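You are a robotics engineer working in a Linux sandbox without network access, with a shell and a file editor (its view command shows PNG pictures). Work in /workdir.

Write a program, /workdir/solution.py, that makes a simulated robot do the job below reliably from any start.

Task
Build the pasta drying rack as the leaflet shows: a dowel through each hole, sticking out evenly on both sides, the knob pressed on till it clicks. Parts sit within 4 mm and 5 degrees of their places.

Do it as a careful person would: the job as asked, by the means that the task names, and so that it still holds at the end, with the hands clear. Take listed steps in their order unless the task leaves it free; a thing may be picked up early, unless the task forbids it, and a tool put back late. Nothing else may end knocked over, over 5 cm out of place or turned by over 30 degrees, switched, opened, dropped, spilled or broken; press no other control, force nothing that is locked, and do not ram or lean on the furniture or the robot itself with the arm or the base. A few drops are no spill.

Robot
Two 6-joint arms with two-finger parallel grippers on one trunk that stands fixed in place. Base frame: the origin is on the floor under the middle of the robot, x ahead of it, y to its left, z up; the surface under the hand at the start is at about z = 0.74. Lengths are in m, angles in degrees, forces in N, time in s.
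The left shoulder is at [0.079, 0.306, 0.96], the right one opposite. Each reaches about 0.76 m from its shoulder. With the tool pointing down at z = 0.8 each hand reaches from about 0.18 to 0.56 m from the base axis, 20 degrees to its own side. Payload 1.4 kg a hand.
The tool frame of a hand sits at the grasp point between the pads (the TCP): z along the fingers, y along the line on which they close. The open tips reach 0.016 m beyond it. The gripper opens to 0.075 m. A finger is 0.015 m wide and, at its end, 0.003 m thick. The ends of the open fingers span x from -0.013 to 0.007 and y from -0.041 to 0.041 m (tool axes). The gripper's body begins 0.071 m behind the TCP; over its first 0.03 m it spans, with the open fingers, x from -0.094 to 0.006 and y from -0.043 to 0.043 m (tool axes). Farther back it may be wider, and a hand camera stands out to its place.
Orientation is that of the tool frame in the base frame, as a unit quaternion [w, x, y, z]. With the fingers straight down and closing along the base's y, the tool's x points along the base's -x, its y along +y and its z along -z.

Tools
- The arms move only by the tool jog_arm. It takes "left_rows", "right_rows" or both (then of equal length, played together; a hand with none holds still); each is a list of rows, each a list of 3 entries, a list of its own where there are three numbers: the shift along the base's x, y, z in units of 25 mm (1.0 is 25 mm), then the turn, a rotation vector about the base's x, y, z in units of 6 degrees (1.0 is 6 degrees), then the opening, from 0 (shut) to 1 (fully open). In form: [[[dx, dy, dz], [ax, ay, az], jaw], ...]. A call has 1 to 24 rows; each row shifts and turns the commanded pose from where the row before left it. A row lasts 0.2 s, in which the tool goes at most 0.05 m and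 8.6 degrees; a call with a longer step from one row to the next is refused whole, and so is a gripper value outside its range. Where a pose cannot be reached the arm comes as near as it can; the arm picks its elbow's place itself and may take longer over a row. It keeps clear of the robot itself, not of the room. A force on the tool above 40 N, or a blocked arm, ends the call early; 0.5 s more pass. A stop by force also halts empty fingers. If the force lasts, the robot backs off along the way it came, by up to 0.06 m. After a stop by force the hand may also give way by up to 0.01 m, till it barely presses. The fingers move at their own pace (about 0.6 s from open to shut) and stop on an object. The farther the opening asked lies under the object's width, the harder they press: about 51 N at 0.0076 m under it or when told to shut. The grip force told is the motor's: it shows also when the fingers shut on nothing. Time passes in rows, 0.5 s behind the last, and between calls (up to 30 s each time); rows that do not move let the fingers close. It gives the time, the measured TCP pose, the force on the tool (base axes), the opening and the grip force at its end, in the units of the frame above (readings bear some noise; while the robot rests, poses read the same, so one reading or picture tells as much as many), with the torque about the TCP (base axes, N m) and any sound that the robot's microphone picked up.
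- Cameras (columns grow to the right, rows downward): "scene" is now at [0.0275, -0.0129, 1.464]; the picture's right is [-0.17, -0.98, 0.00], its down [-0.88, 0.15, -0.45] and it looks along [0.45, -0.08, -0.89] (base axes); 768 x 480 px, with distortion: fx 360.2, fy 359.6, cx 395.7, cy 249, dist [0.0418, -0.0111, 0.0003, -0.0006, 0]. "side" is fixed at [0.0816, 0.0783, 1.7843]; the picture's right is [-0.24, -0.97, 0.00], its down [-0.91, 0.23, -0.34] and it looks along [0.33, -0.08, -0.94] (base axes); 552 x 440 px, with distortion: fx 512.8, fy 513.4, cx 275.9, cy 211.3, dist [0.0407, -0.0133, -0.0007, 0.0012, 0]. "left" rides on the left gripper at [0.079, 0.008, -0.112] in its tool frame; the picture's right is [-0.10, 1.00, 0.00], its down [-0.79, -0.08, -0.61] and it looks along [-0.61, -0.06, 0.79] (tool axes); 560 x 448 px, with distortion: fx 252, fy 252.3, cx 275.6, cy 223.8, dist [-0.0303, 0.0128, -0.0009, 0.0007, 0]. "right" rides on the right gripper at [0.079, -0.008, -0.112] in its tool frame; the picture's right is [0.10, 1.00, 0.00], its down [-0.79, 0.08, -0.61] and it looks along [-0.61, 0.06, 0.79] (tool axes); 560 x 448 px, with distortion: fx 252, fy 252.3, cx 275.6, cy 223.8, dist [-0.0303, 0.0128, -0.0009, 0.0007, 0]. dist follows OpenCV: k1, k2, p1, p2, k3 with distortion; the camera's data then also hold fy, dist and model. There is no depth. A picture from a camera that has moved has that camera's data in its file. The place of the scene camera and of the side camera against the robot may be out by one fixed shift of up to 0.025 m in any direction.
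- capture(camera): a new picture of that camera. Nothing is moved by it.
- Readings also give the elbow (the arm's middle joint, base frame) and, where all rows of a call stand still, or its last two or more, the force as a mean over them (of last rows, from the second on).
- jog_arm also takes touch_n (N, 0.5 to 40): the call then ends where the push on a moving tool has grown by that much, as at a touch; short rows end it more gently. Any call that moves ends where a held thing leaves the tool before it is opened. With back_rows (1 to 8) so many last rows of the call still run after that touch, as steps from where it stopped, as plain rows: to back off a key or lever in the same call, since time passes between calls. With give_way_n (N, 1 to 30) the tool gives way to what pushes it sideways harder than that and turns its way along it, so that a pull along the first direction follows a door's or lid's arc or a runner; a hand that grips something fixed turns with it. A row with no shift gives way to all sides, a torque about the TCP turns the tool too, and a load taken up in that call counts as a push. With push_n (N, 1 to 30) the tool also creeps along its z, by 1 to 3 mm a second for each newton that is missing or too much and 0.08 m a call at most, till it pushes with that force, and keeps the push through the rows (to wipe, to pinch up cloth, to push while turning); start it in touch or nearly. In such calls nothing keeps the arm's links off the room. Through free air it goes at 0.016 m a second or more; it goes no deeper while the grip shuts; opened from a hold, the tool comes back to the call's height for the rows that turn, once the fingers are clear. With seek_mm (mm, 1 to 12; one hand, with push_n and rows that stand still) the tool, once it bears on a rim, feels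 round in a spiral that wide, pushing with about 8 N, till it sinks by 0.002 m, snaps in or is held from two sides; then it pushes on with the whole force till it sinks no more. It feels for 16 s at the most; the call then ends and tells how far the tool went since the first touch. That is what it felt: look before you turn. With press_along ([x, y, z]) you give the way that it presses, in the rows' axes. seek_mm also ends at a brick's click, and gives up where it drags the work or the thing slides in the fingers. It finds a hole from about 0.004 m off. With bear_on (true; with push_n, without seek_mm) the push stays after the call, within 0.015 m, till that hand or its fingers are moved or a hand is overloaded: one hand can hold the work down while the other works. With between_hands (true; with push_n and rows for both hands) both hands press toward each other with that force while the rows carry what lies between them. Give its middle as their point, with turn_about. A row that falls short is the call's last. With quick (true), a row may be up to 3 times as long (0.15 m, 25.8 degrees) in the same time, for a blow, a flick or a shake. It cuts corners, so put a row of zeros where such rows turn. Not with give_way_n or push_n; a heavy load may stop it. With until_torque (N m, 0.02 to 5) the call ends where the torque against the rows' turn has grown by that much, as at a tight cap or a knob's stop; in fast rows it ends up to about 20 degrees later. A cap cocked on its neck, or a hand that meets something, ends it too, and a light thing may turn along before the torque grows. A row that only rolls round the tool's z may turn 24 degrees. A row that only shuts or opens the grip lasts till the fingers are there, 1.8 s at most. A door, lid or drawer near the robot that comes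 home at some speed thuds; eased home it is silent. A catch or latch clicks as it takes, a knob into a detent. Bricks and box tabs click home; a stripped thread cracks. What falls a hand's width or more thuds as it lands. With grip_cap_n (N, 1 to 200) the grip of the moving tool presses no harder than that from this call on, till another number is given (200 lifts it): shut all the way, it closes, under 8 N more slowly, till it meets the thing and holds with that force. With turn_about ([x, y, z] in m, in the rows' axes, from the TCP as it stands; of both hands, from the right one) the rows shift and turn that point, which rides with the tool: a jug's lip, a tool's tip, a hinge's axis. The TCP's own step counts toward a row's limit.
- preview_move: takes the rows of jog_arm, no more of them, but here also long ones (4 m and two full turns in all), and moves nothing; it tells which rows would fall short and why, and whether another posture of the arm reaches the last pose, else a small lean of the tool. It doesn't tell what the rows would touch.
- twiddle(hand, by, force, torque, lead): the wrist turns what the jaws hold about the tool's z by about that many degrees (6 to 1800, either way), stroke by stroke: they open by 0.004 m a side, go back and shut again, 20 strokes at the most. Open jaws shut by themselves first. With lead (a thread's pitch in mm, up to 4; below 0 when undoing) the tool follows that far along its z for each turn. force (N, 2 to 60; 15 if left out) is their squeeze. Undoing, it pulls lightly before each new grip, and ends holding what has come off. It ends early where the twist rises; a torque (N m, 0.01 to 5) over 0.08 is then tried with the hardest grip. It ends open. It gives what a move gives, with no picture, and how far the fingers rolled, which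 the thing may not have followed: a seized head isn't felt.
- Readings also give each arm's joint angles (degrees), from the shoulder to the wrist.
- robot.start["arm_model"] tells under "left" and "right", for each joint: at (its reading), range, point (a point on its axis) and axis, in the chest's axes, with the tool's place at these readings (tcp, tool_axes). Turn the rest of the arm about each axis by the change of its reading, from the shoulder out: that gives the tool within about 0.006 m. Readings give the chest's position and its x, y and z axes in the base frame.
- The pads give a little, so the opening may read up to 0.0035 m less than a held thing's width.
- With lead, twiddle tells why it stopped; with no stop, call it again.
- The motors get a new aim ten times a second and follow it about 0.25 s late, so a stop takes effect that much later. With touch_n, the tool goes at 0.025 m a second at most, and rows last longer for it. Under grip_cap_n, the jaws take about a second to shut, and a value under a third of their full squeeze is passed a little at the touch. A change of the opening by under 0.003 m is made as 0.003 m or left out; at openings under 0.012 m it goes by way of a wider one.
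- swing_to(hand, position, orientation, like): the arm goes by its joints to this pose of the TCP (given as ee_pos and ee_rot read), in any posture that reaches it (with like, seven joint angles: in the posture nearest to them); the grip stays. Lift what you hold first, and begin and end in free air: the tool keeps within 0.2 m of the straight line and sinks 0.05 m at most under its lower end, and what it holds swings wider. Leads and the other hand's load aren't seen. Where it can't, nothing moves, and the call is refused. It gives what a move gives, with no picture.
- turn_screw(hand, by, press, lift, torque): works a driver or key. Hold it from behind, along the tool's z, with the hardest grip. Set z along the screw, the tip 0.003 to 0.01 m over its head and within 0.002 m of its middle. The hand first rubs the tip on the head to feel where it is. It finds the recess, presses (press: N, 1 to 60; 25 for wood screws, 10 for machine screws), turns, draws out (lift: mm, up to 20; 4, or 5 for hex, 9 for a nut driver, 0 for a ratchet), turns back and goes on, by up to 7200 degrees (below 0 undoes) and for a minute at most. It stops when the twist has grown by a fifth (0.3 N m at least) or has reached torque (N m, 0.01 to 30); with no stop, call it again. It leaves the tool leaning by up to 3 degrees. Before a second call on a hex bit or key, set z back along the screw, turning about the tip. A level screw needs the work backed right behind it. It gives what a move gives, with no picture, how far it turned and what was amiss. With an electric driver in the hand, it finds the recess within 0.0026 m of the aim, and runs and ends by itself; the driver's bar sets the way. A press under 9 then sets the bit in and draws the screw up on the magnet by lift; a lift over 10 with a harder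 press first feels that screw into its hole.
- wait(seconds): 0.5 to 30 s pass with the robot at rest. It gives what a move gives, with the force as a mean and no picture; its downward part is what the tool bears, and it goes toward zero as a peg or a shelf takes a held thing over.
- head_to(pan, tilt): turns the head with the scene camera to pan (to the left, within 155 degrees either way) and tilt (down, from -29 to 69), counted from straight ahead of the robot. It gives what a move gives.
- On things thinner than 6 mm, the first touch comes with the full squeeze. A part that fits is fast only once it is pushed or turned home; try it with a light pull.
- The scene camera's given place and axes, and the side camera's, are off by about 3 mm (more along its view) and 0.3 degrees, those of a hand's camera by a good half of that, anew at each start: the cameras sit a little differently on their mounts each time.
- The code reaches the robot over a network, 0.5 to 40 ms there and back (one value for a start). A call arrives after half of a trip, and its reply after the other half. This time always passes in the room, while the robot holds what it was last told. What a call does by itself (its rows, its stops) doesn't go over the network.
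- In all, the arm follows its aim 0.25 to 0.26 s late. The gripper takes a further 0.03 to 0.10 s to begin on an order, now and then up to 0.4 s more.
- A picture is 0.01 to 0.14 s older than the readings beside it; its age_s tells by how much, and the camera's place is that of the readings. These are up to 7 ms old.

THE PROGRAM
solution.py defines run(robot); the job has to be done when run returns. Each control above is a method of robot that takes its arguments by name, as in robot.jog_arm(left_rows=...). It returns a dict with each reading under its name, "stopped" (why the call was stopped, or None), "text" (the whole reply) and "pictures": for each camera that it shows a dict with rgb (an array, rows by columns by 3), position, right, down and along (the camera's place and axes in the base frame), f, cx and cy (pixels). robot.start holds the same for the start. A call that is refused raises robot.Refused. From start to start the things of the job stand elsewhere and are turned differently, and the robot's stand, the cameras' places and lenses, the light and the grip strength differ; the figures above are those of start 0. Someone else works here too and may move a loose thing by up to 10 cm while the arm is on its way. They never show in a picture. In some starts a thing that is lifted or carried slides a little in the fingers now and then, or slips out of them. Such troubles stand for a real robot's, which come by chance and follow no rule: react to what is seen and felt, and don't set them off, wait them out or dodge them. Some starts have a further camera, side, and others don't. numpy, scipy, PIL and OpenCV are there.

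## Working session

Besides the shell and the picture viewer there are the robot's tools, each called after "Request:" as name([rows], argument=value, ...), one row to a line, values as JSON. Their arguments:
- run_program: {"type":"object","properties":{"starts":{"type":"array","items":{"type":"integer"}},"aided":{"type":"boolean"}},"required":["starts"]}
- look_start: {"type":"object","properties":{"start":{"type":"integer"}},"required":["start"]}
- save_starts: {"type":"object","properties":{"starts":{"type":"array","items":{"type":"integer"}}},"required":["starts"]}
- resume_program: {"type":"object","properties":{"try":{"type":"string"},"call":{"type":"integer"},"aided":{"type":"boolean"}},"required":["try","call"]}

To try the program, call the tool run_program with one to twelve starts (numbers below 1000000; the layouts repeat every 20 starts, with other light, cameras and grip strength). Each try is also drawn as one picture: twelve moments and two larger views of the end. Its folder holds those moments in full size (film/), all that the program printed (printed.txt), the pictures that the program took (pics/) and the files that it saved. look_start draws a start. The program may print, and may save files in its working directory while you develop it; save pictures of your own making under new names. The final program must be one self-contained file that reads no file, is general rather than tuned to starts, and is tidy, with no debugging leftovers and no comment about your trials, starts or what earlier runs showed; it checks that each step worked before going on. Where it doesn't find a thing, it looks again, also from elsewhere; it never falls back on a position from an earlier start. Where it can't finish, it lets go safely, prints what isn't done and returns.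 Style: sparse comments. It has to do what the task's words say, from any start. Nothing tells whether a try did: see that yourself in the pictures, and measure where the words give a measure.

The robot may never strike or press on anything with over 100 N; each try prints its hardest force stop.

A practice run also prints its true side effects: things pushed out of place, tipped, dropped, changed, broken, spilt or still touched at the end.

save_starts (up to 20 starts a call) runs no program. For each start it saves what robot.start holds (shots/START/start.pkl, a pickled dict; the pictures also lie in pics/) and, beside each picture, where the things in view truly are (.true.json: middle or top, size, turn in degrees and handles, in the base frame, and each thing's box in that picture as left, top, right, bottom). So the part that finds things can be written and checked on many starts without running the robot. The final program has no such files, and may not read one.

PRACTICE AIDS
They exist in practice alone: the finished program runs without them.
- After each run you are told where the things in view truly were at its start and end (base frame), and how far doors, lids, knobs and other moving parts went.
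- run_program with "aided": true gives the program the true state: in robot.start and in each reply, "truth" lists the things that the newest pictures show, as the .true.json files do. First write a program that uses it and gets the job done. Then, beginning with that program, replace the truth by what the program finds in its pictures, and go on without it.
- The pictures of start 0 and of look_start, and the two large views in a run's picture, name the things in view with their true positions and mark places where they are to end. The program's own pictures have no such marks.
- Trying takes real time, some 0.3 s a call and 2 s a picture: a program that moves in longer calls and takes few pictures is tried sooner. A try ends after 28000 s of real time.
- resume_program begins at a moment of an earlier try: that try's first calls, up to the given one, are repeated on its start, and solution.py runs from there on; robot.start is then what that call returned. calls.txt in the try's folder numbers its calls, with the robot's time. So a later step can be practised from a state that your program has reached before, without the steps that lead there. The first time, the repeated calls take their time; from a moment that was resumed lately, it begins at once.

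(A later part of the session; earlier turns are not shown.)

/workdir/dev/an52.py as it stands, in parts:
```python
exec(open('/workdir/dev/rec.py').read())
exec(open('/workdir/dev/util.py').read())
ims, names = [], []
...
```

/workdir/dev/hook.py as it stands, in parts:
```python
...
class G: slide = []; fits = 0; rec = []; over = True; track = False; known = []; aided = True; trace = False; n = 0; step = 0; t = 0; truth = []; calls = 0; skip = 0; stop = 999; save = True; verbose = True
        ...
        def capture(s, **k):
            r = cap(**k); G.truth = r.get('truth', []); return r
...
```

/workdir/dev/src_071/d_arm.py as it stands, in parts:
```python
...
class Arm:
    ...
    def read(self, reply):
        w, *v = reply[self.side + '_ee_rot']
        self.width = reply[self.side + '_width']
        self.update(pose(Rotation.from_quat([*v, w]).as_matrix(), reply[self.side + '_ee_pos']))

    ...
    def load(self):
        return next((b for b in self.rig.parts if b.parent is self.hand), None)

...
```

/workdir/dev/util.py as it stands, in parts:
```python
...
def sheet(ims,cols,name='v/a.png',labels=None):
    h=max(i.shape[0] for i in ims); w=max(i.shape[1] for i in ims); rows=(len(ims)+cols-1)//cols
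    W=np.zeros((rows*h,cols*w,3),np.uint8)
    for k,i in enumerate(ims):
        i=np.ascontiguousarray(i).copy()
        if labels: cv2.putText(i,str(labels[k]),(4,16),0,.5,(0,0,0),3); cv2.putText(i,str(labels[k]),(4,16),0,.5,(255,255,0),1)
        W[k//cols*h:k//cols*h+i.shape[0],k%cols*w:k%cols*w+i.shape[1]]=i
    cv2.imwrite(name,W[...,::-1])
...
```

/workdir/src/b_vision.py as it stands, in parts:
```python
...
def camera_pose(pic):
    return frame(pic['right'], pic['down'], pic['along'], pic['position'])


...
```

View /workdir/v/a.png

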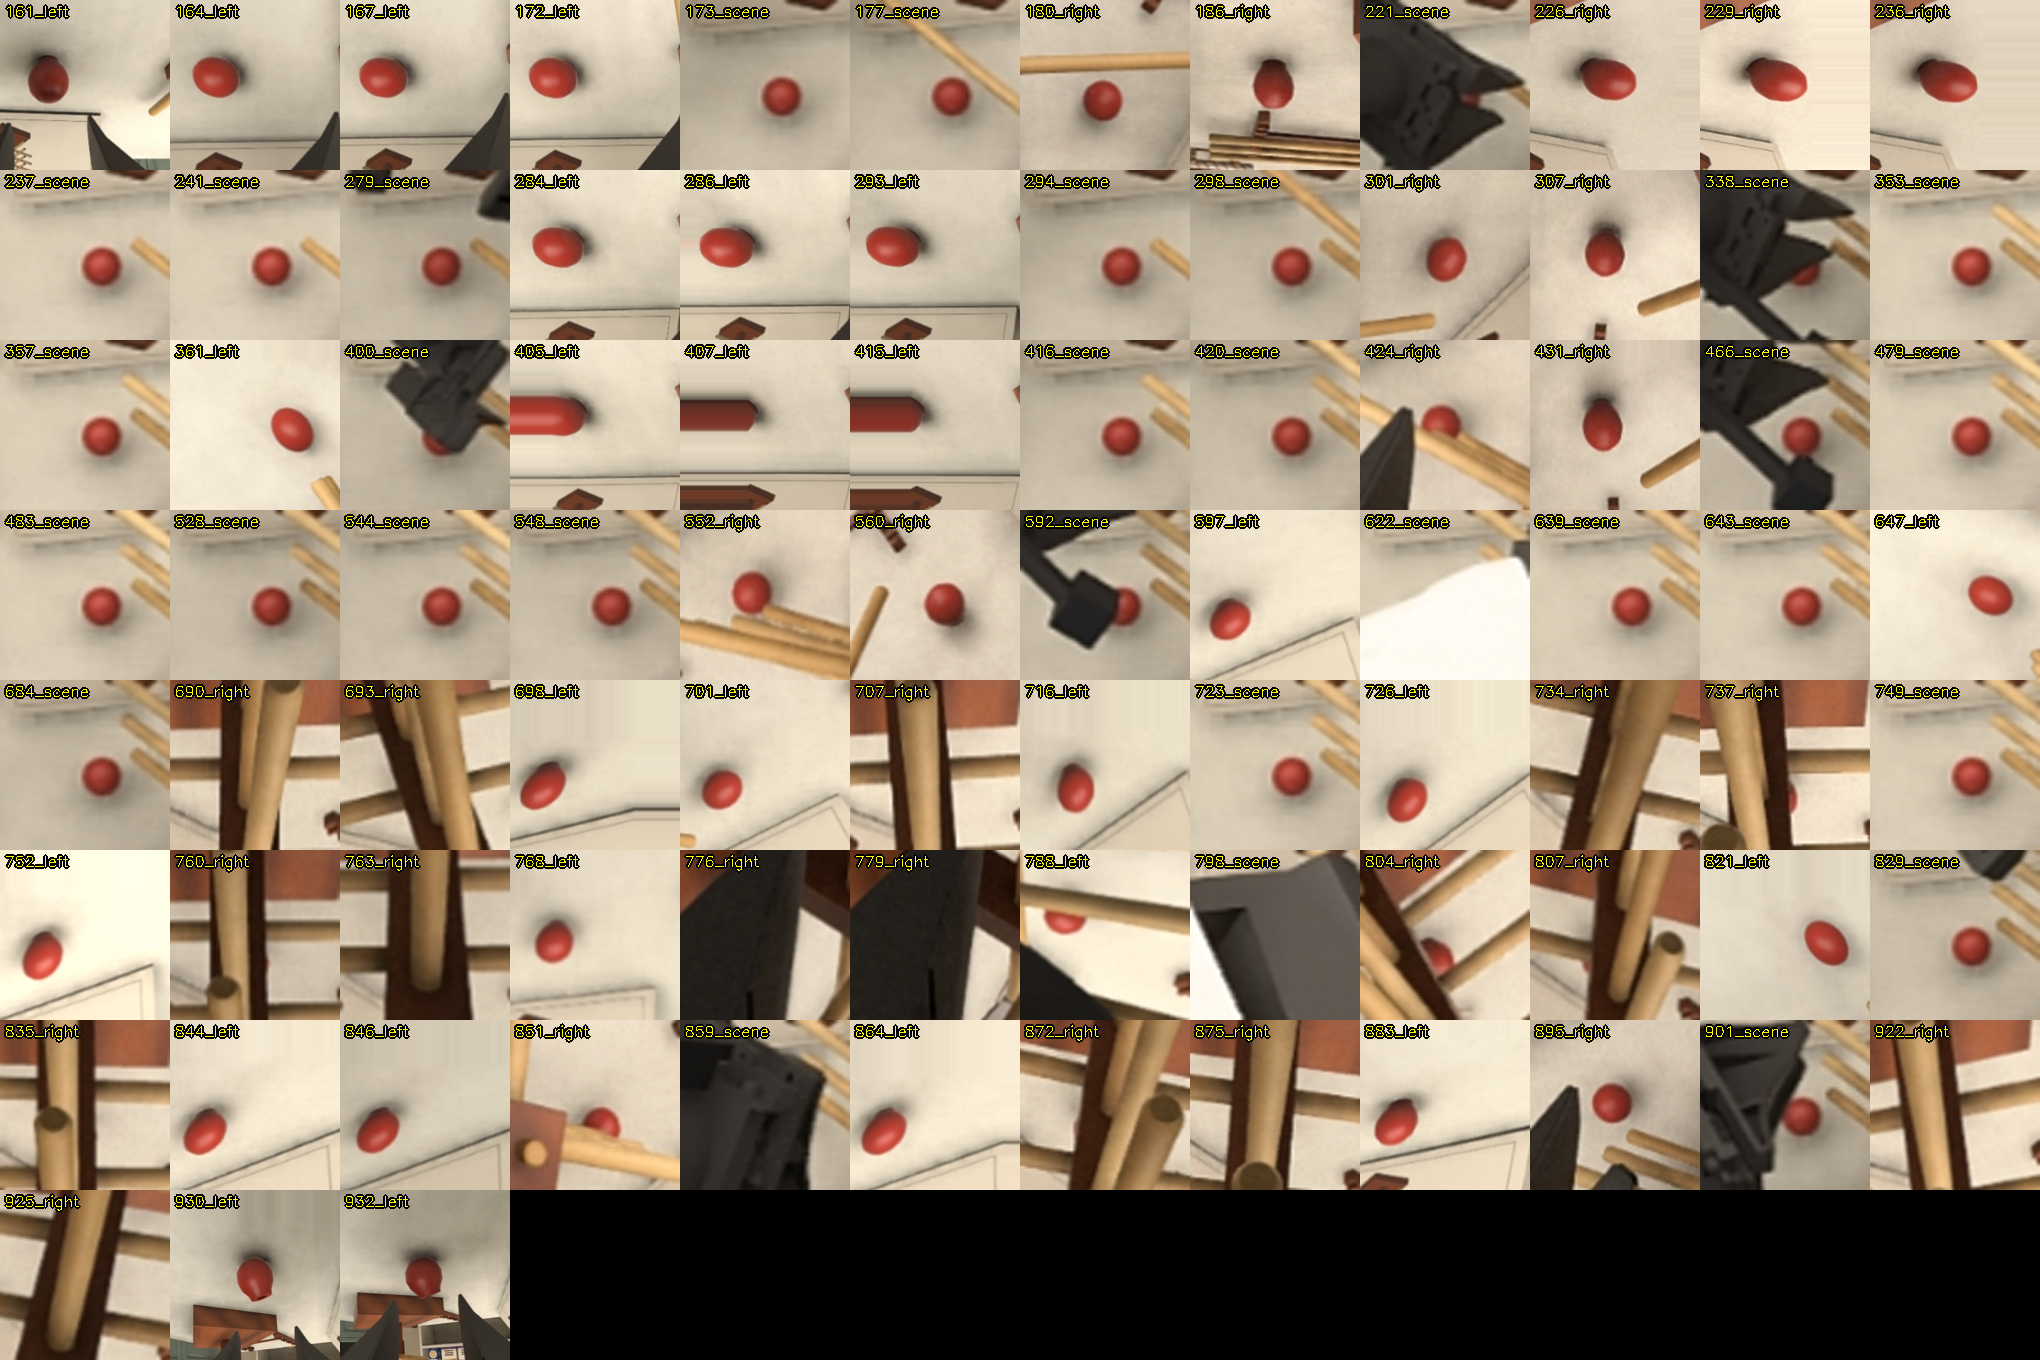

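```bash
cd /workdir && python - <<'E'
import cv2,glob,json,numpy as np
exec(open('dev/util.py').read())
d='runs/074_start63/pics/'
fs=['895_right.png','900_right.png','901_scene.png','908_left.png','911_left.png','914_left.png','917_left.png','922_right.png','925_right.png','930_left.png','932_left.png','941_scene.png']
for f in fs:
    j=json.load(open(d+f.replace('.png','.json'))); print(f,j['position'],j['along'],j['down'])
ims=[cv2.resize(cv2.imread(d+f)[...,::-1],(560,448)) for f in fs]
sheet(ims,4,'v/a.png',fs)
E
sed -n 845,905p runs/074_start63/calls.txt | awk '{printf "%s:%s:%s ", $1,$2,substr($4,1,1)}' | fold -w 220; echo; cat src/e_rig.py
```

```text
895_right.png [0.4495, -0.1071, 1.1903] [-0.195, 0.279, -0.9403] [-0.8837, 0.3658, 0.2919]
900_right.png [0.4496, -0.107, 1.1904] [-0.1948, 0.2792, -0.9402] [-0.8839, 0.3656, 0.2918]
901_scene.png [0.0358, -0.0073, 1.4707] [0.5278, -0.0465, -0.8481] [-0.8448, 0.0744, -0.5298]
908_left.png [0.1049, 0.1408, 1.0857] [0.7355, -0.5484, -0.3978] [0.5748, 0.816, -0.0622]
911_left.png [0.1801, 0.0723, 1.0955] [0.661, -0.702, -0.265] [0.1808, -0.1937, 0.9643]
914_left.png [0.1041, 0.0839, 1.0587] [0.7858, -0.613, -0.0818] [-0.0152, -0.1515, 0.9883]
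917_left.png [0.1831, 0.1107, 1.0966] [0.6181, -0.7453, -0.25] [0.1221, -0.223, 0.9672]
922_right.png [0.1347, -0.2567, 1.0471] [0.7778, 0.6286, 0.0027] [0.0665, -0.0865, 0.994]
925_right.png [0.1916, -0.2008, 1.1293] [0.7173, 0.5233, -0.46] [0.1851, 0.4934, 0.8499]
930_left.png [0.4912, 0.1856, 0.8351] [-0.3058, -0.9422, -0.1363] [-0.1264, -0.1017, 0.9867]
932_left.png [0.4926, 0.2019, 0.8112] [-0.3194, -0.9387, -0.1297] [-0.132, -0.0915, 0.987]
941_scene.png [0.0358, -0.0073, 1.4707] [0.5278, -0.0465, -0.8481] [-0.8448, 0.0744, -0.5298]
845:1079.2:j 846:1079.2:c 847:1080.2:p 848:1085.3:j 849:1085.3:c 850:1087.0:j 851:1087.1:c 852:1088.9:j 853:1089.8:j 854:1090.9:j 855:1091.4:p 856:1096.7:j 857:1098.4:j 858:1098.5:c 859:1100.0:j 860:1101.9:j 861:1103.7:j
 862:1103.7:c 863:1103.8:c 864:1104.5:p 865:1109.8:j 866:1111.3:j 867:1111.4:p 868:1116.9:j 869:1118.6:j 870:1118.6:c 871:1119.6:p 872:1124.3:j 873:1124.3:c 874:1124.8:p 875:1126.5:j 876:1126.5:c 877:1127.1:p 878:1128.8:
j 879:1128.8:c 880:1129.7:p 881:1134.6:j 882:1134.6:p 883:1138.2:j 884:1138.2:c 885:1139.0:p 886:1141.1:j 887:1141.2:c 888:1141.6:p 889:1145.4:j 890:1145.4:p 891:1150.7:j 892:1150.8:c 893:1152.4:j 894:1152.4:c 895:1154.0
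:j 896:1154.9:j 897:1155.9:j 898:1156.8:j 899:1158.4:j 900:1159.6:j 901:1160.7:j 902:1160.7:c 903:1160.8:c 904:1161.3:p 905:1166.6:j 


# ---------------------------------------------------------------- the robot and what it knows of the table

Handling = namedtuple('Handling', 'name grasps turns opening width way tip depth')


def grasps_from_above(places, tilts, depth, yaws=(0,)):
    return np.array([shift(place) @ spin(Z, yaw) @ spin(Y, -tilt) @ pose(DOWN) @ shift([0.003, 0, -depth])
                     for place in places for yaw in yaws for tilt in tilts])


POST_GRASPS = grasps_from_above(np.outer([0.098, 0.118, 0.146, 0.166], X), range(-25, 6, 5), 0.002)
HANDLING = {
    FOOT: Handling('foot', grasps_from_above([[0, (FOOT_HALF[1] + MORTISE_HALF[1]) / 2, 0.023]], range(-20, 21, 10), 0.009, (0, 180)),
                   spin(Z, [0, 180]), 0.067, FOOT_HALF[1] - MORTISE_HALF[1], -Z, np.zeros(3), 0.0),
    POST: Handling('post', np.concatenate([spin(Z, roll) @ pose(LYING.T) @ POST_GRASPS for roll in (0, 90, 180, 270)]),
                   spin(Z, [0]), 0.055, 2 * POST_HALF, -Z, np.zeros(3), TENON),
    DOWEL: Handling('dowel', grasps_from_above([-0.112 * X], range(-40, 41, 10), 0.004, (0, 180)),
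                    spin(Z, [0, 180]), 0.03, 2 * DOWEL_RADIUS, X, DOWEL_HALF * X, DOWEL_HALF + POST_HALF),
    KNOB: Handling('knob', grasps_from_above([0 * X], (0, 10, 20, 25, 30, 35, 40, 45), 0.005),
                   spin(Z, np.arange(0, 360, 15)), 0.055, 2 * KNOB_RADIUS, -Z, -KNOB_RADIUS * Z, PIN)}


def fixture(lo, hi, T=np.eye(4)):
    shape = Shape()
    shape.solids = [(np.array(lo, float), np.array(hi, float), 0.0)]
    return Body(T, shape=shape)


def doubtful(found, least=0.45):
    return [b for b, (hits, in_sight) in found.items() if in_sight >= 10 and hits < (least - 0.2 * (b.shape is KNOB)) * in_sight]


class Rig:
    def __init__(self, robot):
        self.robot, self.belief, self.rng = robot, Belief(), np.random.default_rng(0)
        self.parts = [self.belief.forget(Body(np.eye(4), None, shape), spread(0, 0))
                      for shape in [FOOT, POST, KNOB] + [DOWEL] * len(HOLES)]
        self.foot, self.post, self.knob, *self.dowels = self.parts
        self.missing, self.untouched, self.holes = list(self.parts), set(self.parts), [None] * len(HOLES)
        self.fixtures = [fixture([-1, -2, 0], [2, 2, TABLE]), fixture([-0.3, -0.43, 0.795], [0.158, 0.43, 0.862]),
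                         fixture([-0.05, -0.04, 0.8], [0.05, 0.04, 1.5])]
        self.trunk = Obstacles(self.fixtures[1:])
        self.gains = {name: white_balance(pic) for name, pic in robot.start['pictures'].items()}
        self.arms = [Arm(self, side, robot.start) for side in ('left', 'right')]
        self.scene_eye, self.sounds = None, []

    @property
    def things(self):
        """The parts whose places are known."""
        return [b for b in self.parts if not any(b is m or b.rides_on(m) for m in self.missing)]

    @property
    def rack(self):
        return [b for b in self.parts if b.rides_on(self.foot)]

    @property
    def standing(self):
        """What the arms must avoid: a rack that has shifted still stands near its old place."""
        return self.things + ([self.foot] + self.rack if self.rack and self.foot in self.missing else [])

    def lose(self, body):
        if body not in self.missing:
            self.missing.append(body)
        self.untouched.discard(body)
        self.holes = [None if dowel is body else dowel for dowel in self.holes]
        body.T, body.parent = body.world, None

    def call(self, name, **arguments):
        try:
            reply = getattr(self.robot, name)(**arguments)
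        except self.robot.Refused as refusal:
            raise Trouble(f'{name} was refused: {refusal}')
        for arm in self.arms:
            arm.read(reply)
        self.sounds.append(str(reply.get('heard', '')))
        return reply

    def feel(self):
        for arm in self.arms:
            body = arm.load
            if body and arm.width < 0.6 * HANDLING[body.shape].width:
                self.lose(body)
                raise Slipped(f'the {HANDLING[body.shape].name} slipped out of the {arm.side} hand')

    def picture(self, arm=None):
        name = arm.side if arm else 'scene'
        pic = self.robot.capture(camera=name)['pictures'][name]
        if arm:
            arm.update(camera_pose(pic) @ inv(arm.mount))
        elif self.scene_eye is None:
            self.scene_eye = self.belief.forget(Body(camera_pose(pic)), spread(12, 0.35))
        beads = [carried(a.T, hand_beads(a.width)) if a is arm else a.bulk() for a in self.arms]
        return View(pic, arm.eye if arm else self.scene_eye, np.vstack(beads), self.gains[name])

    def slacken(self, body, mm, degrees):
        """Allow for a held body having slid in the fingers."""
        B = np.eye(6)
        B[:3, 3:] = -skew(body.T[:3, 3])
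        self.belief.loosen(body, B @ spread(mm, degrees) @ B.T)

    def jostle(self, much=1):
        """Allow for the rack having been touched."""
        self.belief.loosen(self.foot, much ** 2 * spread([1.2, 1.2, 0.05], [0.1, 0.1, 0.5]))
        if self.post.parent is self.foot:
            self.belief.loosen(self.post, spread(0.1, [0.8, 0.8, 0.4]))

    def unsettle(self, body, much=1):
        """Allow for a body having shifted in the ways that are open to it."""
        if body.parent is None:
            self.belief.loosen(body, much ** 2 * spread([2, 2, 0.1], [0.05, 0.05, 1]))
        elif body.parent is self.foot:
            self.jostle(1.5 * much)
        elif body.parent is self.post:
            self.belief.loosen(body, spread([1.5 * much, 0.3, 0.3], [0, 0.8, 0.8], body.T[:3, :3]))
        else:
            self.slacken(body, much * np.array([2, 0.5, 2]), much * np.array([0.5, 1.5, 0.7]))

    def observe(self, views, bodies, sliding=()):
        """Learn from the views; gives the bodies that aren't where believed. The sliding ones may have moved lengthwise."""
        belief, bodies = self.belief, [b for b in bodies if b in self.things]
        prior, found = belief.save(), belief.fit(views, bodies, self.things)
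        for much, least in ((1, 0.75), (4, 0.45)):
            weak, first = doubtful(found, least), belief.save()
            if weak:
                belief.restore(prior)
                for body in weak:
                    self.unsettle(body, much)
                wider, again = belief.save(), belief.fit(views, bodies, self.things)
                if sum(again[b][0] - found[b][0] * (1.08 if b in weak else 1) for b in bodies) > 3:
                    prior, found = wider, again
                else:
                    belief.restore(first)
        astray = doubtful(found)
        long = [b for b in bodies if b.shape.spine and b not in astray and (b.parent is None or b in sliding)]
        slides = {b: overshoot(views, b, self.things) or b.parent is self.post and creep(views[0], b, self.things) for b in long}
        slid = {b: apply(b.T, d * b.shape.spine[0]) for b, d in slides.items() if d}
        if astray or slid:
            belief.restore(prior)
            for body, origin in slid.items():
                axis = body.shape.spine[0]
                body.T = body.T @ shift(axis * (apply(inv(body.T), origin) @ axis))
                belief.loosen(body, spread(3 * axis, 0, body.T[:3, :3]))
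            belief.fit(views, [b for b in bodies if b not in astray], self.things)
        return astray

    def choose(self, views, body, ways):
        """Try each way in which the body may lie and keep the best, if the views bear it out."""
        best, kept, bodies = -np.inf, None, [body] + [b for b in self.parts if b.rides_on(body)]
        for T in ways:
            with self.belief.supposing():
                body.T = T
                found = self.belief.fit(views, bodies, self.things)
                hits, in_sight = sum(found.values())
                if hits >= 4 and body not in doubtful(found) and 2 * hits - in_sight > best + 1:
                    best, kept = 2 * hits - in_sight, self.belief.save()
        if kept:
            self.belief.restore(kept)
        return kept is not None

    def find(self, view):
        for shape in HANDLING:
            wanted = [b for b in self.missing if b.shape is shape]
            if shape is FOOT and self.rack:
                tries, doubt = [shift(NEARBY) @ self.foot.T], spread([14, 14, 0.3], [0.1, 0.1, 7])
            else:
                tries, doubt = guesses(view, shape, len(wanted) + 3, self.things), spread([6, 6, 0.6], [0.1, 0.1, 2])
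            for ways in tries if wanted else []:
                body, saved = wanted[0], self.belief.save()
                body.T = ways[0]
                self.belief.forget(body, doubt if body in self.untouched or shape is FOOT else spread([7, 7, 6], 2))
                self.belief.tie(body, view.eye)
                self.missing.remove(body)
                if self.choose([view], body, ways):
                    wanted.remove(body)
                else:
                    self.missing.append(body)
                    self.belief.restore(saved)
                if not wanted:
                    break

    def look_around(self):
        """Views of the table: first from the head, then from the hands."""
        for arm in self.arms:
            arm.park()
        yield self.picture()
        for y in (0.05, -0.1, 0.25, -0.3, 0.0, -0.2):
            arm, spot = self.arms[y < 0], np.array([self.rng.uniform(0.3, 0.45), y, TABLE])
            if arm.load is None:
                Q, eyes = arm.viewpoints(spot, 0.36, 0.45)
                arm.visit(Q, unit(eyes - spot)[:, 2])
                yield self.picture(arm)
                arm.park()

    def survey(self):
        """Check the parts that lie or stand on the table, and find those that are missing."""
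        for view in self.look_around():
            loose = [b for b in self.things if b.parent is None]
            for body in loose:
                self.unsettle(body)
            for body in self.observe([view], loose):
                self.lose(body)
            self.find(view)
            if not self.missing:
                return
        raise Trouble('not found: ' + ', '.join(HANDLING[b.shape].name for b in self.missing))

    def calibrate(self):
        """Learn each arm's joint offsets from unlike views of the parts."""
        for arm in self.arms:
            arm.other.park()
            seen = []
            for _ in range(4):
                large = [b for b in (self.foot, self.post) if b in self.things]
                if len(large) < 2:
                    raise Trouble('a part was moved')
                Q, eyes = arm.viewpoints([self.foot.place, apply(self.post.world, 0.14 * Z)], 0.27, 0.36)
                room = np.minimum(arm.obstacles().distance(arm.beads(Q)), headroom(arm.beads(Q)))
                novelty = np.min([norm(Q - q, axis=1) for q in seen] or [Q[:, 0] * 0], 0)
                seen.append(Q[arm.visit(Q, np.minimum(novelty, 1.3) + unit(eyes - self.foot.place)[:, 2]
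                                        + np.minimum(room, 0.06) * 30)])
                view = self.picture(arm)
                for body in self.observe([view], large + [self.knob] if len(seen) == 1 else self.things):
                    if body in large:
                        self.lose(body)

    def furnish(self):
        """Fence off the leaflet, the dowel rests and whatever stands beside the parts."""
        for arm in self.arms:
            arm.park()
        view = self.picture()
        self.observe([view], self.things)
        P = np.vstack([carried(b.world, b.shape.beads) for b in self.things])
        self.area = P[:, :2].min(0), P[:, :2].max(0)
        (_, right), (far, left) = self.area
        score, T = find_leaflet(view)
        if score < 0.15 or T[0, 3] < far - 0.045:
            T = shift([far + 0.01, 0, TABLE])
        self.fixtures += [fixture([0, -0.5, -0.1], [0.1, 0.9, 0.31], T @ spin(Y, LEAFLET_LEAN)),
                          fixture([0, left + 0.085, 0], [1, 1, 0.83]), fixture([0, -1, 0], [1, right - 0.085, 0.83])]
        self.rests = [fixture([-0.017, -0.02, -0.02], [0.017, 0.02, -0.003], d.world @ shift(end * X))
                      for d in self.dowels for end in (-0.083, 0.083)]
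```

View /workdir/v/a.png

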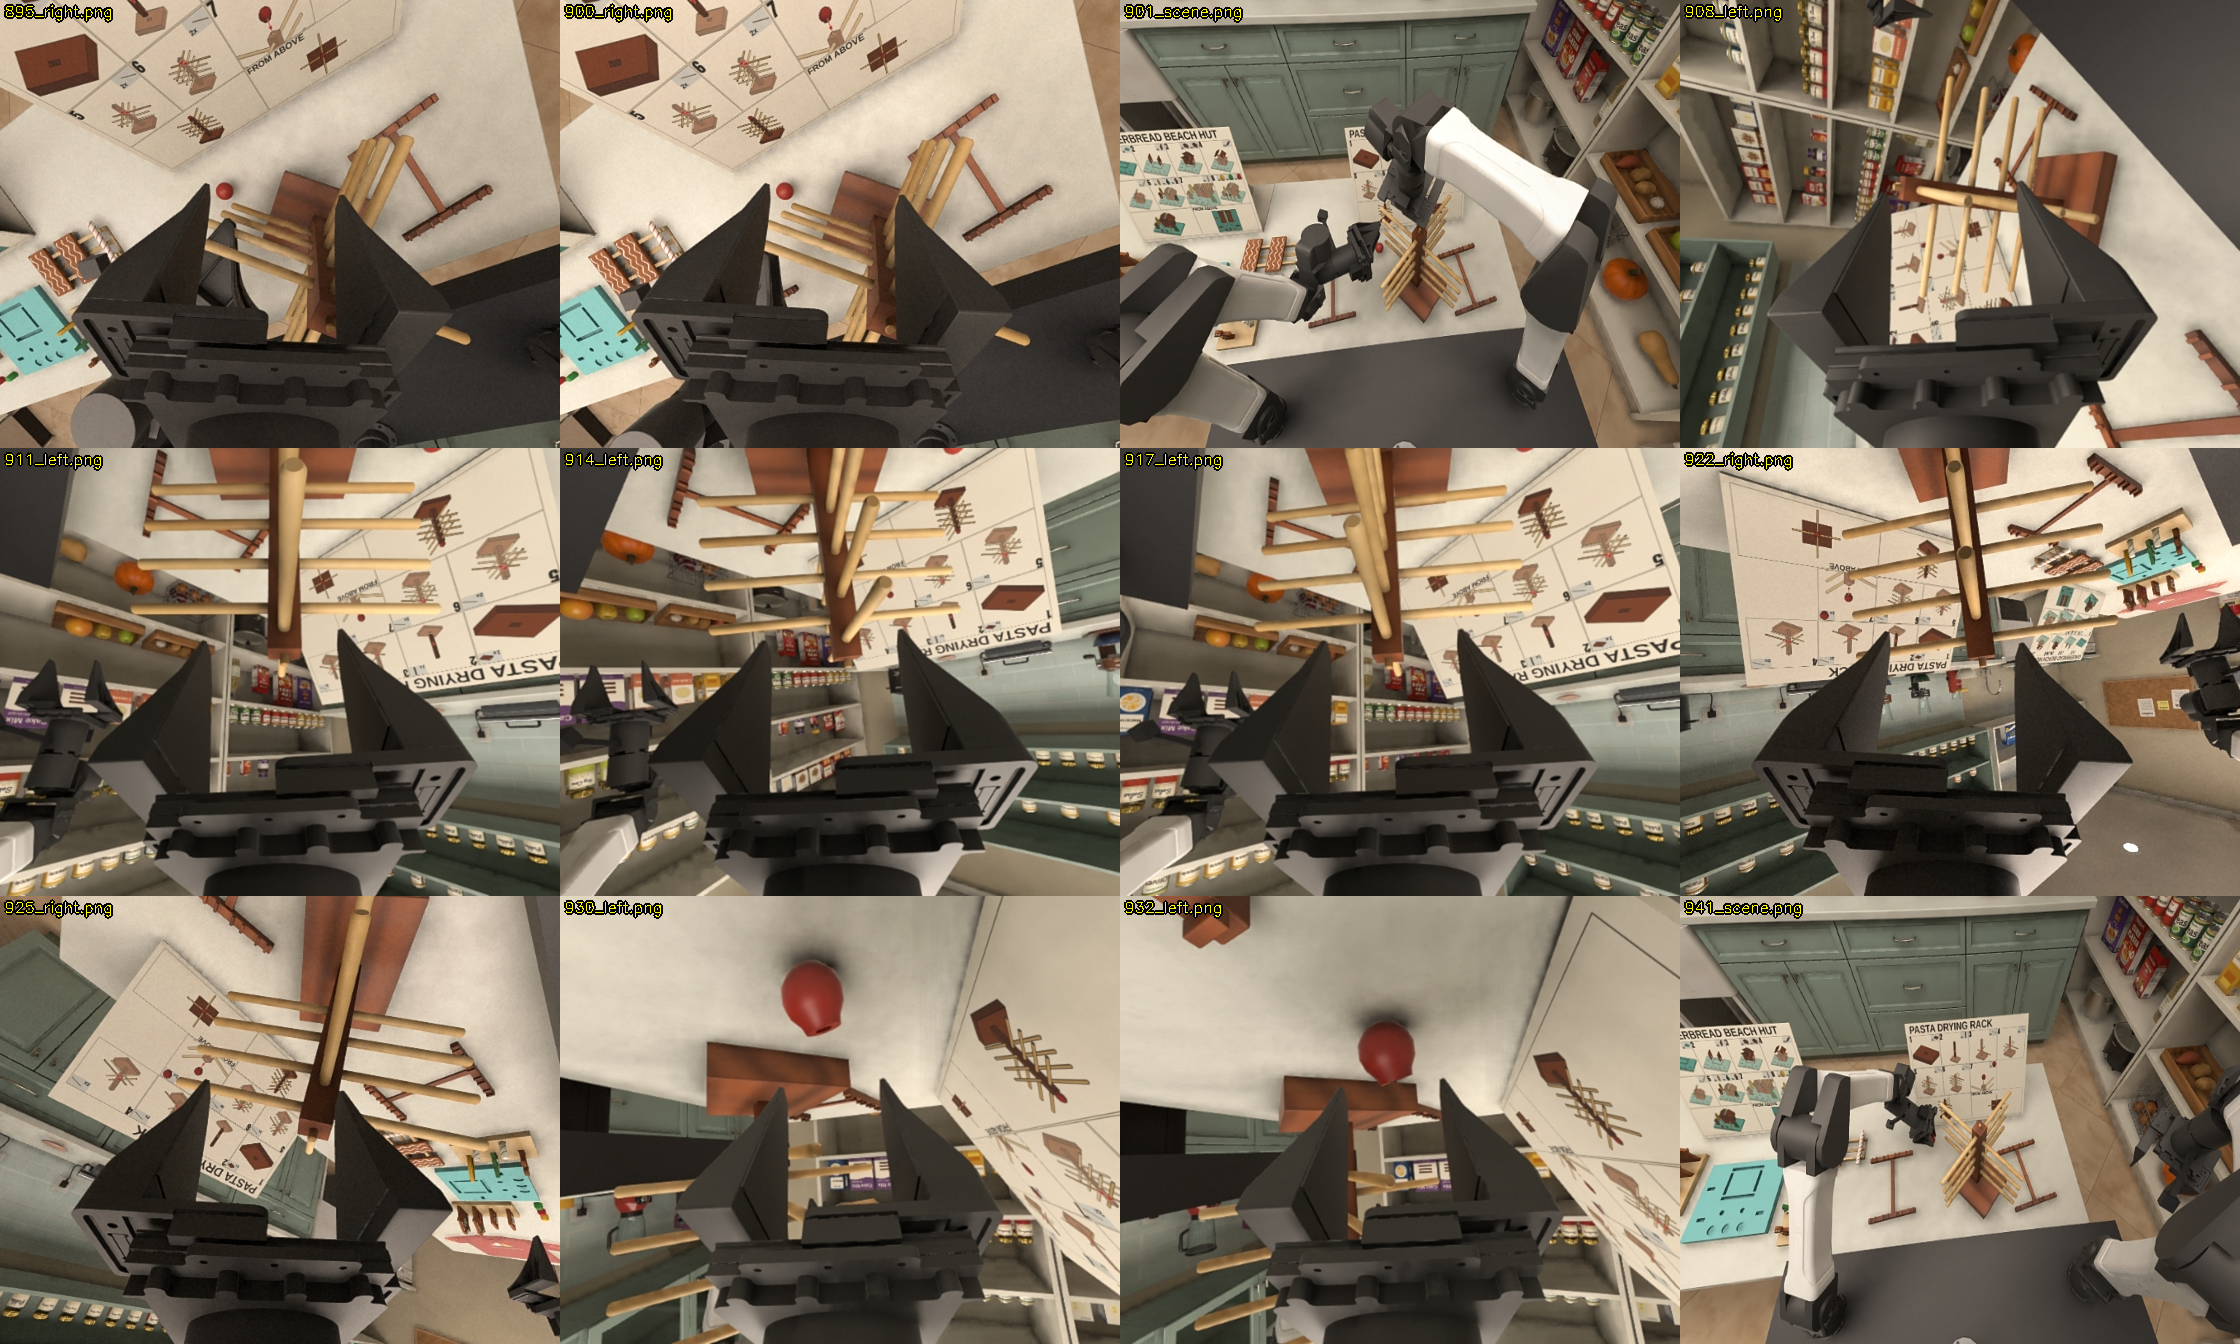

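```bash
cd /workdir && cp solution.py dev/final_071.py && cat > solution.py <<'E'
import pickle
def run(robot):
    r = robot.start
    print({k: r[k] for k in r if 'left' in k})
    print(r['text'][:1500])
    for cam in ('scene', 'left'):
        r = robot.capture(camera=cam)
        for t in r.get('truth', []):
            if 'knob' in str(t) or 'foot' in str(t) or 'leaflet' in str(t): print(cam, t)
    r = robot.wait(seconds=3)
    r = robot.capture(camera='scene')
    for t in r.get('truth', []):
        if 'knob' in str(t): print(t)
E
```

```text
(no output)
```

Request:
resume_program(try="074_start63", call=890, aided=true)

```text
start 63: the program ran to its end; ended at 1149 s after 4 calls; force stops 0; side effects: none; picture: runs/075_start63/film.png
truly, at the start (base frame, m): rack foot middle [0.301, -0.052, 0.755], turned 84.0 degrees; rack post middle [0.351, 0.07, 0.754], turned -90.0 degrees; long dowel middle [0.337, 0.28, 0.757], turned 5.0 degrees; long dowel middle [0.341, 0.24, 0.757], turned 5.0 degrees; long dowel middle [0.324, -0.192, 0.757], turned 10.0 degrees; long dowel middle [0.331, -0.231, 0.757], turned 10.0 degrees; long dowel middle [0.345, 0.201, 0.757], turned 5.0 degrees; long dowel middle [0.349, 0.162, 0.757], turned 5.0 degrees; long dowel middle [0.338, -0.27, 0.757], turned 10.0 degrees; long dowel middle [0.345, -0.309, 0.757], turned 10.0 degrees; red knob middle [0.459, -0.068, 0.756], turned -160.0 degrees; dowel rest middle [0.343, 0.221, 0.748], turned -85.0 degrees; dowel rest middle [0.334, -0.25, 0.748], turned -80.0 degrees; long peppermint stick middle [0.465, 0.346, 0.758], turned -90.0 degrees; leaflet middle [0.623, -0.073, 0.873], turned -89.0 degrees; short peppermint stick middle [0.32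, 0.462, 0.769], turned -90.0 degrees
truly, at the end (base frame, m): rack foot middle [0.328, -0.07, 0.755], turned 45.0 degrees; rack post middle [0.328, -0.07, 0.889], turned -135.0 degrees; long dowel middle [0.329, -0.069, 0.976], turned 45.0 degrees; long dowel middle [0.328, -0.07, 0.928], turned 45.0 degrees; long dowel middle [0.33, -0.071, 0.856], turned -46.0 degrees; long dowel middle [0.329, -0.07, 0.952], turned -45.0 degrees; long dowel middle [0.327, -0.071, 0.88], turned 45.0 degrees; long dowel middle [0.328, -0.071, 0.832], turned 45.0 degrees; long dowel middle [0.329, -0.07, 0.904], turned -45.0 degrees; long dowel middle [0.328, -0.07, 1.0], turned -45.0 degrees; red knob middle [0.449, 0.056, 0.756], turned -115.0 degrees; gingerbread man middle [0.245, 0.518, 0.778], turned -90.0 degrees; short peppermint stick middle [0.27, 0.462, 0.769], turned -90.0 degrees; fir tree cookie middle [0.295, 0.518, 0.779], turned -90.0 degrees; short peppermint stick middle [0.32, 0.462, 0.769], turned -90.0 degrees; surfboard cookie middle [0.345, 0.518, 0.783], turned -90.0 degrees
2]}
left {'name': 'rack foot', 'centre': [0.328, -0.07, 0.755], 'size': [0.17, 0.13, 0.03], 'yaw': 45.0, 'tilt': 0, 'foot_top_z': [0.74, 0.77]}
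left {'name': 'rack post', 'centre': [0.328, -0.07, 0.889], 'size': [0.028, 0.028, 0.282], 'yaw': -135.0, 'tilt': 0, 'foot_top_z': [0.748, 1.03]}
left {'name': 'long dowel', 'centre': [0.329, -0.069, 0.976], 'size': [0.28, 0.01, 0.01], 'yaw': 45.0, 'tilt': 34, 'foot_top_z': [0.969, 0.982]}
left {'name': 'long dowel', 'centre': [0.328, -0.07, 0.928], 'size': [0.28, 0.01, 0.01], 'yaw': 45.0, 'tilt': 33, 'foot_top_z': [0.921, 0.934]}
left {'name': 'long dowel', 'centre': [0.33, -0.071, 0.856], 'size': [0.28, 0.01, 0.01], 'yaw': -46.0, 'tilt': 56, 'foot_top_z': [0.849, 0.862]}
left {'name': 'long dowel', 'centre': [0.329, -0.07, 0.952], 'size': [0.28, 0.01, 0.01], 'yaw': -45.0, 'tilt': 56, 'foot_top_z': [0.945, 0.958]}
left {'name': 'long dowel', 'centre': [0.327, -0.071, 0.88], 'size': [0.28, 0.01, 0.01], 'yaw': 45.0, 'tilt': 33, 'foot_top_z': [0.873, 0.886]}
left {'name': 'long dowel', 'centre': [0.328, -0.071, 0.832], 'size': [0.28, 0.01, 0.01], 'yaw': 45.0, 'tilt': 56, 'foot_top_z': [0.825, 0.838]}
left {'name': 'long dowel', 'centre': [0.329, -0.07, 0.904], 'size': [0.28, 0.01, 0.01], 'yaw': -45.0, 'tilt': 56, 'foot_top_z': [0.897, 0.91]}
left {'name': 'long dowel', 'centre': [0.328, -0.07, 1.0], 'size': [0.28, 0.01, 0.01], 'yaw': -45.0, 'tilt': 34, 'foot_top_z': [0.993, 1.006]}
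left {'name': 'red knob', 'centre': [0.449, 0.056, 0.756], 'size': [0.032, 0.032, 0.032], 'yaw': -115.0, 'tilt': 0, 'foot_top_z': [0.74, 0.772]}
left {'name': 'gingerbread man', 'centre': [0.245, 0.518, 0.778], 'size': [0.044, 0.008, 0.068], 'yaw': -90.0, 'tilt': 0, 'foot_top_z': [0.744, 0.811]}
left {'name': 'short peppermint stick', 'centre': [0.27, 0.462, 0.769], 'size': [0.012, 0.012, 0.05], 'yaw': -90.0, 'tilt': 0, 'foot_top_z': [0.744, 0.794]}
left {'name': 'fir tree cookie', 'centre': [0.295, 0.518, 0.779], 'size': [0.048, 0.008, 0.07], 'yaw': -90.0, 'tilt': 0, 'foot_top_z': [0.744, 0.814]}
left {'name': 'short peppermint stick', 'centre': [0.32, 0.462, 0.769], 'size': [0.012, 0.012, 0.05], 'yaw': -90.0, 'tilt': 0, 'foot_top_z': [0.744, 0.794]}
left {'name': 'surfboard cookie', 'centre': [0.345, 0.518, 0.783], 'size': [0.028, 0.008, 0.078], 'yaw': -90.0, 'tilt': 0, 'foot_top_z': [0.744, 0.822]}
{'name': 'red knob', 'centre': [0.449, 0.056, 0.756], 'size': [0.032, 0.032, 0.032], 'yaw': -115.0, 'tilt': 0, 'foot_top_z': [0.74, 0.772]}
```

```bash
cd /workdir && cat > solution.py <<'E'
def run(robot):
    r = robot.start
    print({k: r[k] for k in r if 'left' in k})
    for cam in ('left', 'left', 'left'):
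        r = robot.capture(camera=cam)
        for t in r.get('truth', []):
            if t['name'] in ('red knob', 'rack foot', 'leaflet'): print(cam, t)
        robot.wait(seconds=1)
E
head -c 1200 runs/075_start63/printed.txt
```

```text
{'left_ee_pos': [0.2167, 0.4834, 0.9698], 'left_ee_rot': [0.118, -0.423, 0.897, 0.054], 'left_wrist_force': [-0.5, -1.1, 0.3], 'left_torque': [0.04, -0.04, 0.05], 'left_width': 0.0745, 'left_finger_force': 0.0, 'left_joint angles': [-49.6, -11.0, 0.0, 116.1, 60.0, 90.0, 0.8], 'left_elbow': [0.04, 0.277, 1.2189]}
every row is in reach
scene {'name': 'rack foot', 'centre': [0.328, -0.07, 0.755], 'size': [0.17, 0.13, 0.03], 'yaw': 45.0, 'tilt': 0, 'foot_top_z': [0.74, 0.77]}
scene {'name': 'rack post', 'centre': [0.328, -0.07, 0.889], 'size': [0.028, 0.028, 0.282], 'yaw': -135.0, 'tilt': 0, 'foot_top_z': [0.748, 1.03]}
scene {'name': 'long dowel', 'centre': [0.329, -0.069, 0.976], 'size': [0.28, 0.01, 0.01], 'yaw': 45.0, 'tilt': 34, 'foot_top_z': [0.969, 0.982]}
scene {'name': 'long dowel', 'centre': [0.328, -0.07, 0.928], 'size': [0.28, 0.01, 0.01], 'yaw': 45.0, 'tilt': 33, 'foot_top_z': [0.921, 0.934]}
scene {'name': 'long dowel', 'centre': [0.33, -0.071, 0.856], 'size': [0.28, 0.01, 0.01], 'yaw': -46.0, 'tilt': 56, 'foot_top_z': [0.849, 0.862]}
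scene {'name': 'long dowel', 'centre': [0.329, -0.07, 0.952], 'size': [0.28, 0.01, 0.01], 'yaw': -45.0, 'tilt': 56, 'foot_top_z': [0.945, 0
```

Request:
resume_program(try="074_start63", call=891, aided=true)

```text
start 63: the program ran to its end; ended at 1155 s after 6 calls; force stops 0; side effects: none; picture: runs/076_start63/film.png
truly, at the start (base frame, m): rack foot middle [0.301, -0.052, 0.755], turned 84.0 degrees; rack post middle [0.351, 0.07, 0.754], turned -90.0 degrees; long dowel middle [0.337, 0.28, 0.757], turned 5.0 degrees; long dowel middle [0.341, 0.24, 0.757], turned 5.0 degrees; long dowel middle [0.324, -0.192, 0.757], turned 10.0 degrees; long dowel middle [0.331, -0.231, 0.757], turned 10.0 degrees; long dowel middle [0.345, 0.201, 0.757], turned 5.0 degrees; long dowel middle [0.349, 0.162, 0.757], turned 5.0 degrees; long dowel middle [0.338, -0.27, 0.757], turned 10.0 degrees; long dowel middle [0.345, -0.309, 0.757], turned 10.0 degrees; red knob middle [0.459, -0.068, 0.756], turned -160.0 degrees; dowel rest middle [0.343, 0.221, 0.748], turned -85.0 degrees; dowel rest middle [0.334, -0.25, 0.748], turned -80.0 degrees; long peppermint stick middle [0.465, 0.346, 0.758], turned -90.0 degrees; leaflet middle [0.623, -0.073, 0.873], turned -89.0 degrees; short peppermint stick middle [0.32, 0.462, 0.769], turned -90.0 degrees
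truly, at the end (base frame, m): rack foot middle [0.328, -0.07, 0.755], turned 45.0 degrees; rack post middle [0.328, -0.07, 0.889], turned -135.0 degrees; long dowel middle [0.329, -0.069, 0.976], turned 45.0 degrees; long dowel middle [0.328, -0.07, 0.928], turned 45.0 degrees; long dowel middle [0.33, -0.071, 0.856], turned -46.0 degrees; long dowel middle [0.329, -0.07, 0.952], turned -45.0 degrees; long dowel middle [0.327, -0.071, 0.88], turned 45.0 degrees; long dowel middle [0.328, -0.071, 0.832], turned 45.0 degrees; long dowel middle [0.329, -0.07, 0.904], turned -45.0 degrees; long dowel middle [0.328, -0.07, 1.0], turned -45.0 degrees; red knob middle [0.447, 0.075, 0.756], turned 178.0 degrees; dowel rest middle [0.343, 0.222, 0.748], turned -84.0 degrees; leaflet middle [0.623, -0.073, 0.873], turned -89.0 degrees; long peppermint stick middle [0.465, 0.346, 0.758], turned -90.0 degrees; dowel rest middle [0.334, -0.249, 0.748], turned -79.0 degrees; gingerbread roof middle [0.465, 0.431, 0.755], turned -90.0 degrees
{'left_ee_pos': [0.4498, 0.0567, 0.8108], 'left_ee_rot': [0.24, 0.734, 0.562, -0.295], 'left_wrist_force': [-2.7, -0.4, 2.3], 'left_mean force': [-2.94, 0.22, 1.55], 'left_torque': [0.05, 0.04, 0.03], 'left_width': 0.0545, 'left_finger_force': 0.1, 'left_joint angles': [21.3, 44.4, 0.0, 86.6, 41.4, 45.8, -80.7], 'left_elbow': [0.2511, 0.2249, 1.1489], "left joints allow a turn about the tool's z of": [30.0, -210.0]}
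left {'name': 'rack foot', 'centre': [0.328, -0.07, 0.755], 'size': [0.17, 0.13, 0.03], 'yaw': 45.0, 'tilt': 0, 'foot_top_z': [0.74, 0.77]}
left {'name': 'red knob', 'centre': [0.447, 0.075, 0.756], 'size': [0.032, 0.032, 0.032], 'yaw': 178.0, 'tilt': 159, 'foot_top_z': [0.733, 0.779]}
left {'name': 'leaflet', 'centre': [0.623, -0.073, 0.873], 'size': [0.42, 0.193, 0.265], 'yaw': -89.0, 'tilt': 0, 'foot_top_z': [0.74, 1.005]}
left {'name': 'rack foot', 'centre': [0.328, -0.07, 0.755], 'size': [0.17, 0.13, 0.03], 'yaw': 45.0, 'tilt': 0, 'foot_top_z': [0.74, 0.77]}
left {'name': 'red knob', 'centre': [0.447, 0.075, 0.756], 'size': [0.032, 0.032, 0.032], 'yaw': 178.0, 'tilt': 159, 'foot_top_z': [0.733, 0.779]}
left {'name': 'leaflet', 'centre': [0.623, -0.073, 0.873], 'size': [0.42, 0.193, 0.265], 'yaw': -89.0, 'tilt': 0, 'foot_top_z': [0.74, 1.005]}
left {'name': 'rack foot', 'centre': [0.328, -0.07, 0.755], 'size': [0.17, 0.13, 0.03], 'yaw': 45.0, 'tilt': 0, 'foot_top_z': [0.74, 0.77]}
left {'name': 'red knob', 'centre': [0.447, 0.075, 0.756], 'size': [0.032, 0.032, 0.032], 'yaw': 178.0, 'tilt': 159, 'foot_top_z': [0.733, 0.779]}
left {'name': 'leaflet', 'centre': [0.623, -0.073, 0.873], 'size': [0.42, 0.193, 0.265], 'yaw': -89.0, 'tilt': 0, 'foot_top_z': [0.74, 1.005]}
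```

```bash
cd /workdir && cp dev/final_071.py solution.py && ls shots | tr '\n' ' '; cat src/a_kin.py | sed -n 60,131p
```

```text
0 1 10 11 12 13 14 15 16 17 18 19 2 3 4 5 6 7 8 9     return P @ flip(T[..., :3, :3]) + T[..., None, :3, 3]


def frame(x, y, z, p):
    u, _, vt = np.linalg.svd(np.c_[x, y, z])
    return pose(u @ vt, p)


def nudge(T, d):
    """T shifted by d[:3] and turned about its own origin by d[3:], both in the parent's axes."""
    return pose(rot(d[..., 3:]) @ T[..., :3, :3], T[..., :3, 3] + d[..., :3])


def gap(A, B):
    """The nudge that takes B to A."""
    return np.concatenate([A[..., :3, 3] - B[..., :3, 3], rotvec(A[..., :3, :3] @ flip(B[..., :3, :3]))], -1)


def wrap(a):
    return (a + np.pi) % (2 * np.pi) - np.pi


class Chain:
    """Kinematics of one arm; its joints are numbered 0 to 5."""

    def __init__(self, model, chest):
        j = [0, 1, 3, 4, 5, 6]
        self.q0, self.limits = rad(model['at'])[j], rad(model['range'])[j]
        self.points = np.array(model['point'])[j] + chest
        self.axes = unit(np.array(model['axis'])[j])
        self.tool = frame(*model['tool_axes'], np.array(model['tcp']) + chest)
        self.base, self.sign = self.points[0], np.sign(self.axes[0, 2])
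        T, P, _ = self.forward(rad([0, 0, 90, 0, 90, 0]))
        self.shoulder = P[1] - self.base
        self.upper, self.fore = norm((P[2] - P[1])[::2]), norm((P[3] - P[2])[::2])
        self.crook = np.arctan2(*(P[3] - P[2])[::-2])
        self.link = P[4, 0] - P[3, 0]
        self.wrist = apply(inv(T), P[3] + self.link * X)

    def forward(self, q):
        """The tool's pose, and a point on each joint's axis with its direction."""
        T, P, A = shift(np.zeros(q.shape[:-1] + (3,))), [], []
        for j, (p, a) in enumerate(zip(self.points, self.axes)):
            P.append(apply(T, p))
            A.append(T[..., :3, :3] @ a)
            d, K = (q[..., j] - self.q0[j])[..., None, None], skew(a)
            R = np.eye(3) + np.sin(d) * K + (1 - np.cos(d)) * (K @ K)
            T = T @ pose(R, p - R @ p)
        return T @ self.tool, np.stack(P, -2), np.stack(A, -2)

    def jacobian(self, q):
        T, P, A = self.forward(q)
        return flip(np.concatenate([np.cross(A, T[..., None, :3, 3] - P), A], -1))

    def inverse(self, T):
        x, y, z = np.moveaxis(apply(T, self.wrist) - self.base, -1, 0)
        yaw = np.arctan2(y, x)
        R = turn(Z, -deg(yaw)) @ T[..., :3, :3]
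        pitch, lean = np.arctan2(-R[..., 2, 2], R[..., 0, 2]), np.arcsin(np.clip(R[..., 1, 2], -1, 1))
        rest = flip(turn(Y, deg(pitch)) @ turn(Z, deg(lean))) @ R
        r = np.hypot(x, y) - self.link * np.cos(pitch) - self.shoulder[0]
        h = z + self.link * np.sin(pitch) - self.shoulder[2]
        bend = np.arccos(np.clip((r * r + h * h - self.upper ** 2 - self.fore ** 2) / (2 * self.upper * self.fore), -1, 1))
        q1 = np.arctan2(r, h) - np.arctan2(self.fore * np.sin(bend), self.upper + self.fore * np.cos(bend))
        q2 = bend + self.crook
        return np.stack([self.sign * yaw, q1, q2, wrap(pitch - q1 - q2 + np.pi / 2), np.pi / 2 - self.sign * lean,
                         self.sign * np.arctan2(rest[..., 1, 0], -rest[..., 2, 0])], -1)

    def margin(self, q):
        """Degrees to the nearest joint limit, straight elbow or folded wrist."""
        m = np.minimum(q - self.limits[:, 0], self.limits[:, 1] - q).min(-1)
        return deg(np.minimum(m, np.minimum(q[..., 2] - self.crook - rad(20), rad(75) - abs(q[..., 4] - np.pi / 2))))
```

Request:
save_starts(starts=[63])

```text
shots/63: start.pkl, pics/000_scene.true.json, pics/000_right.true.json, pics/000_left.true.json, pics/000_side.true.json
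```

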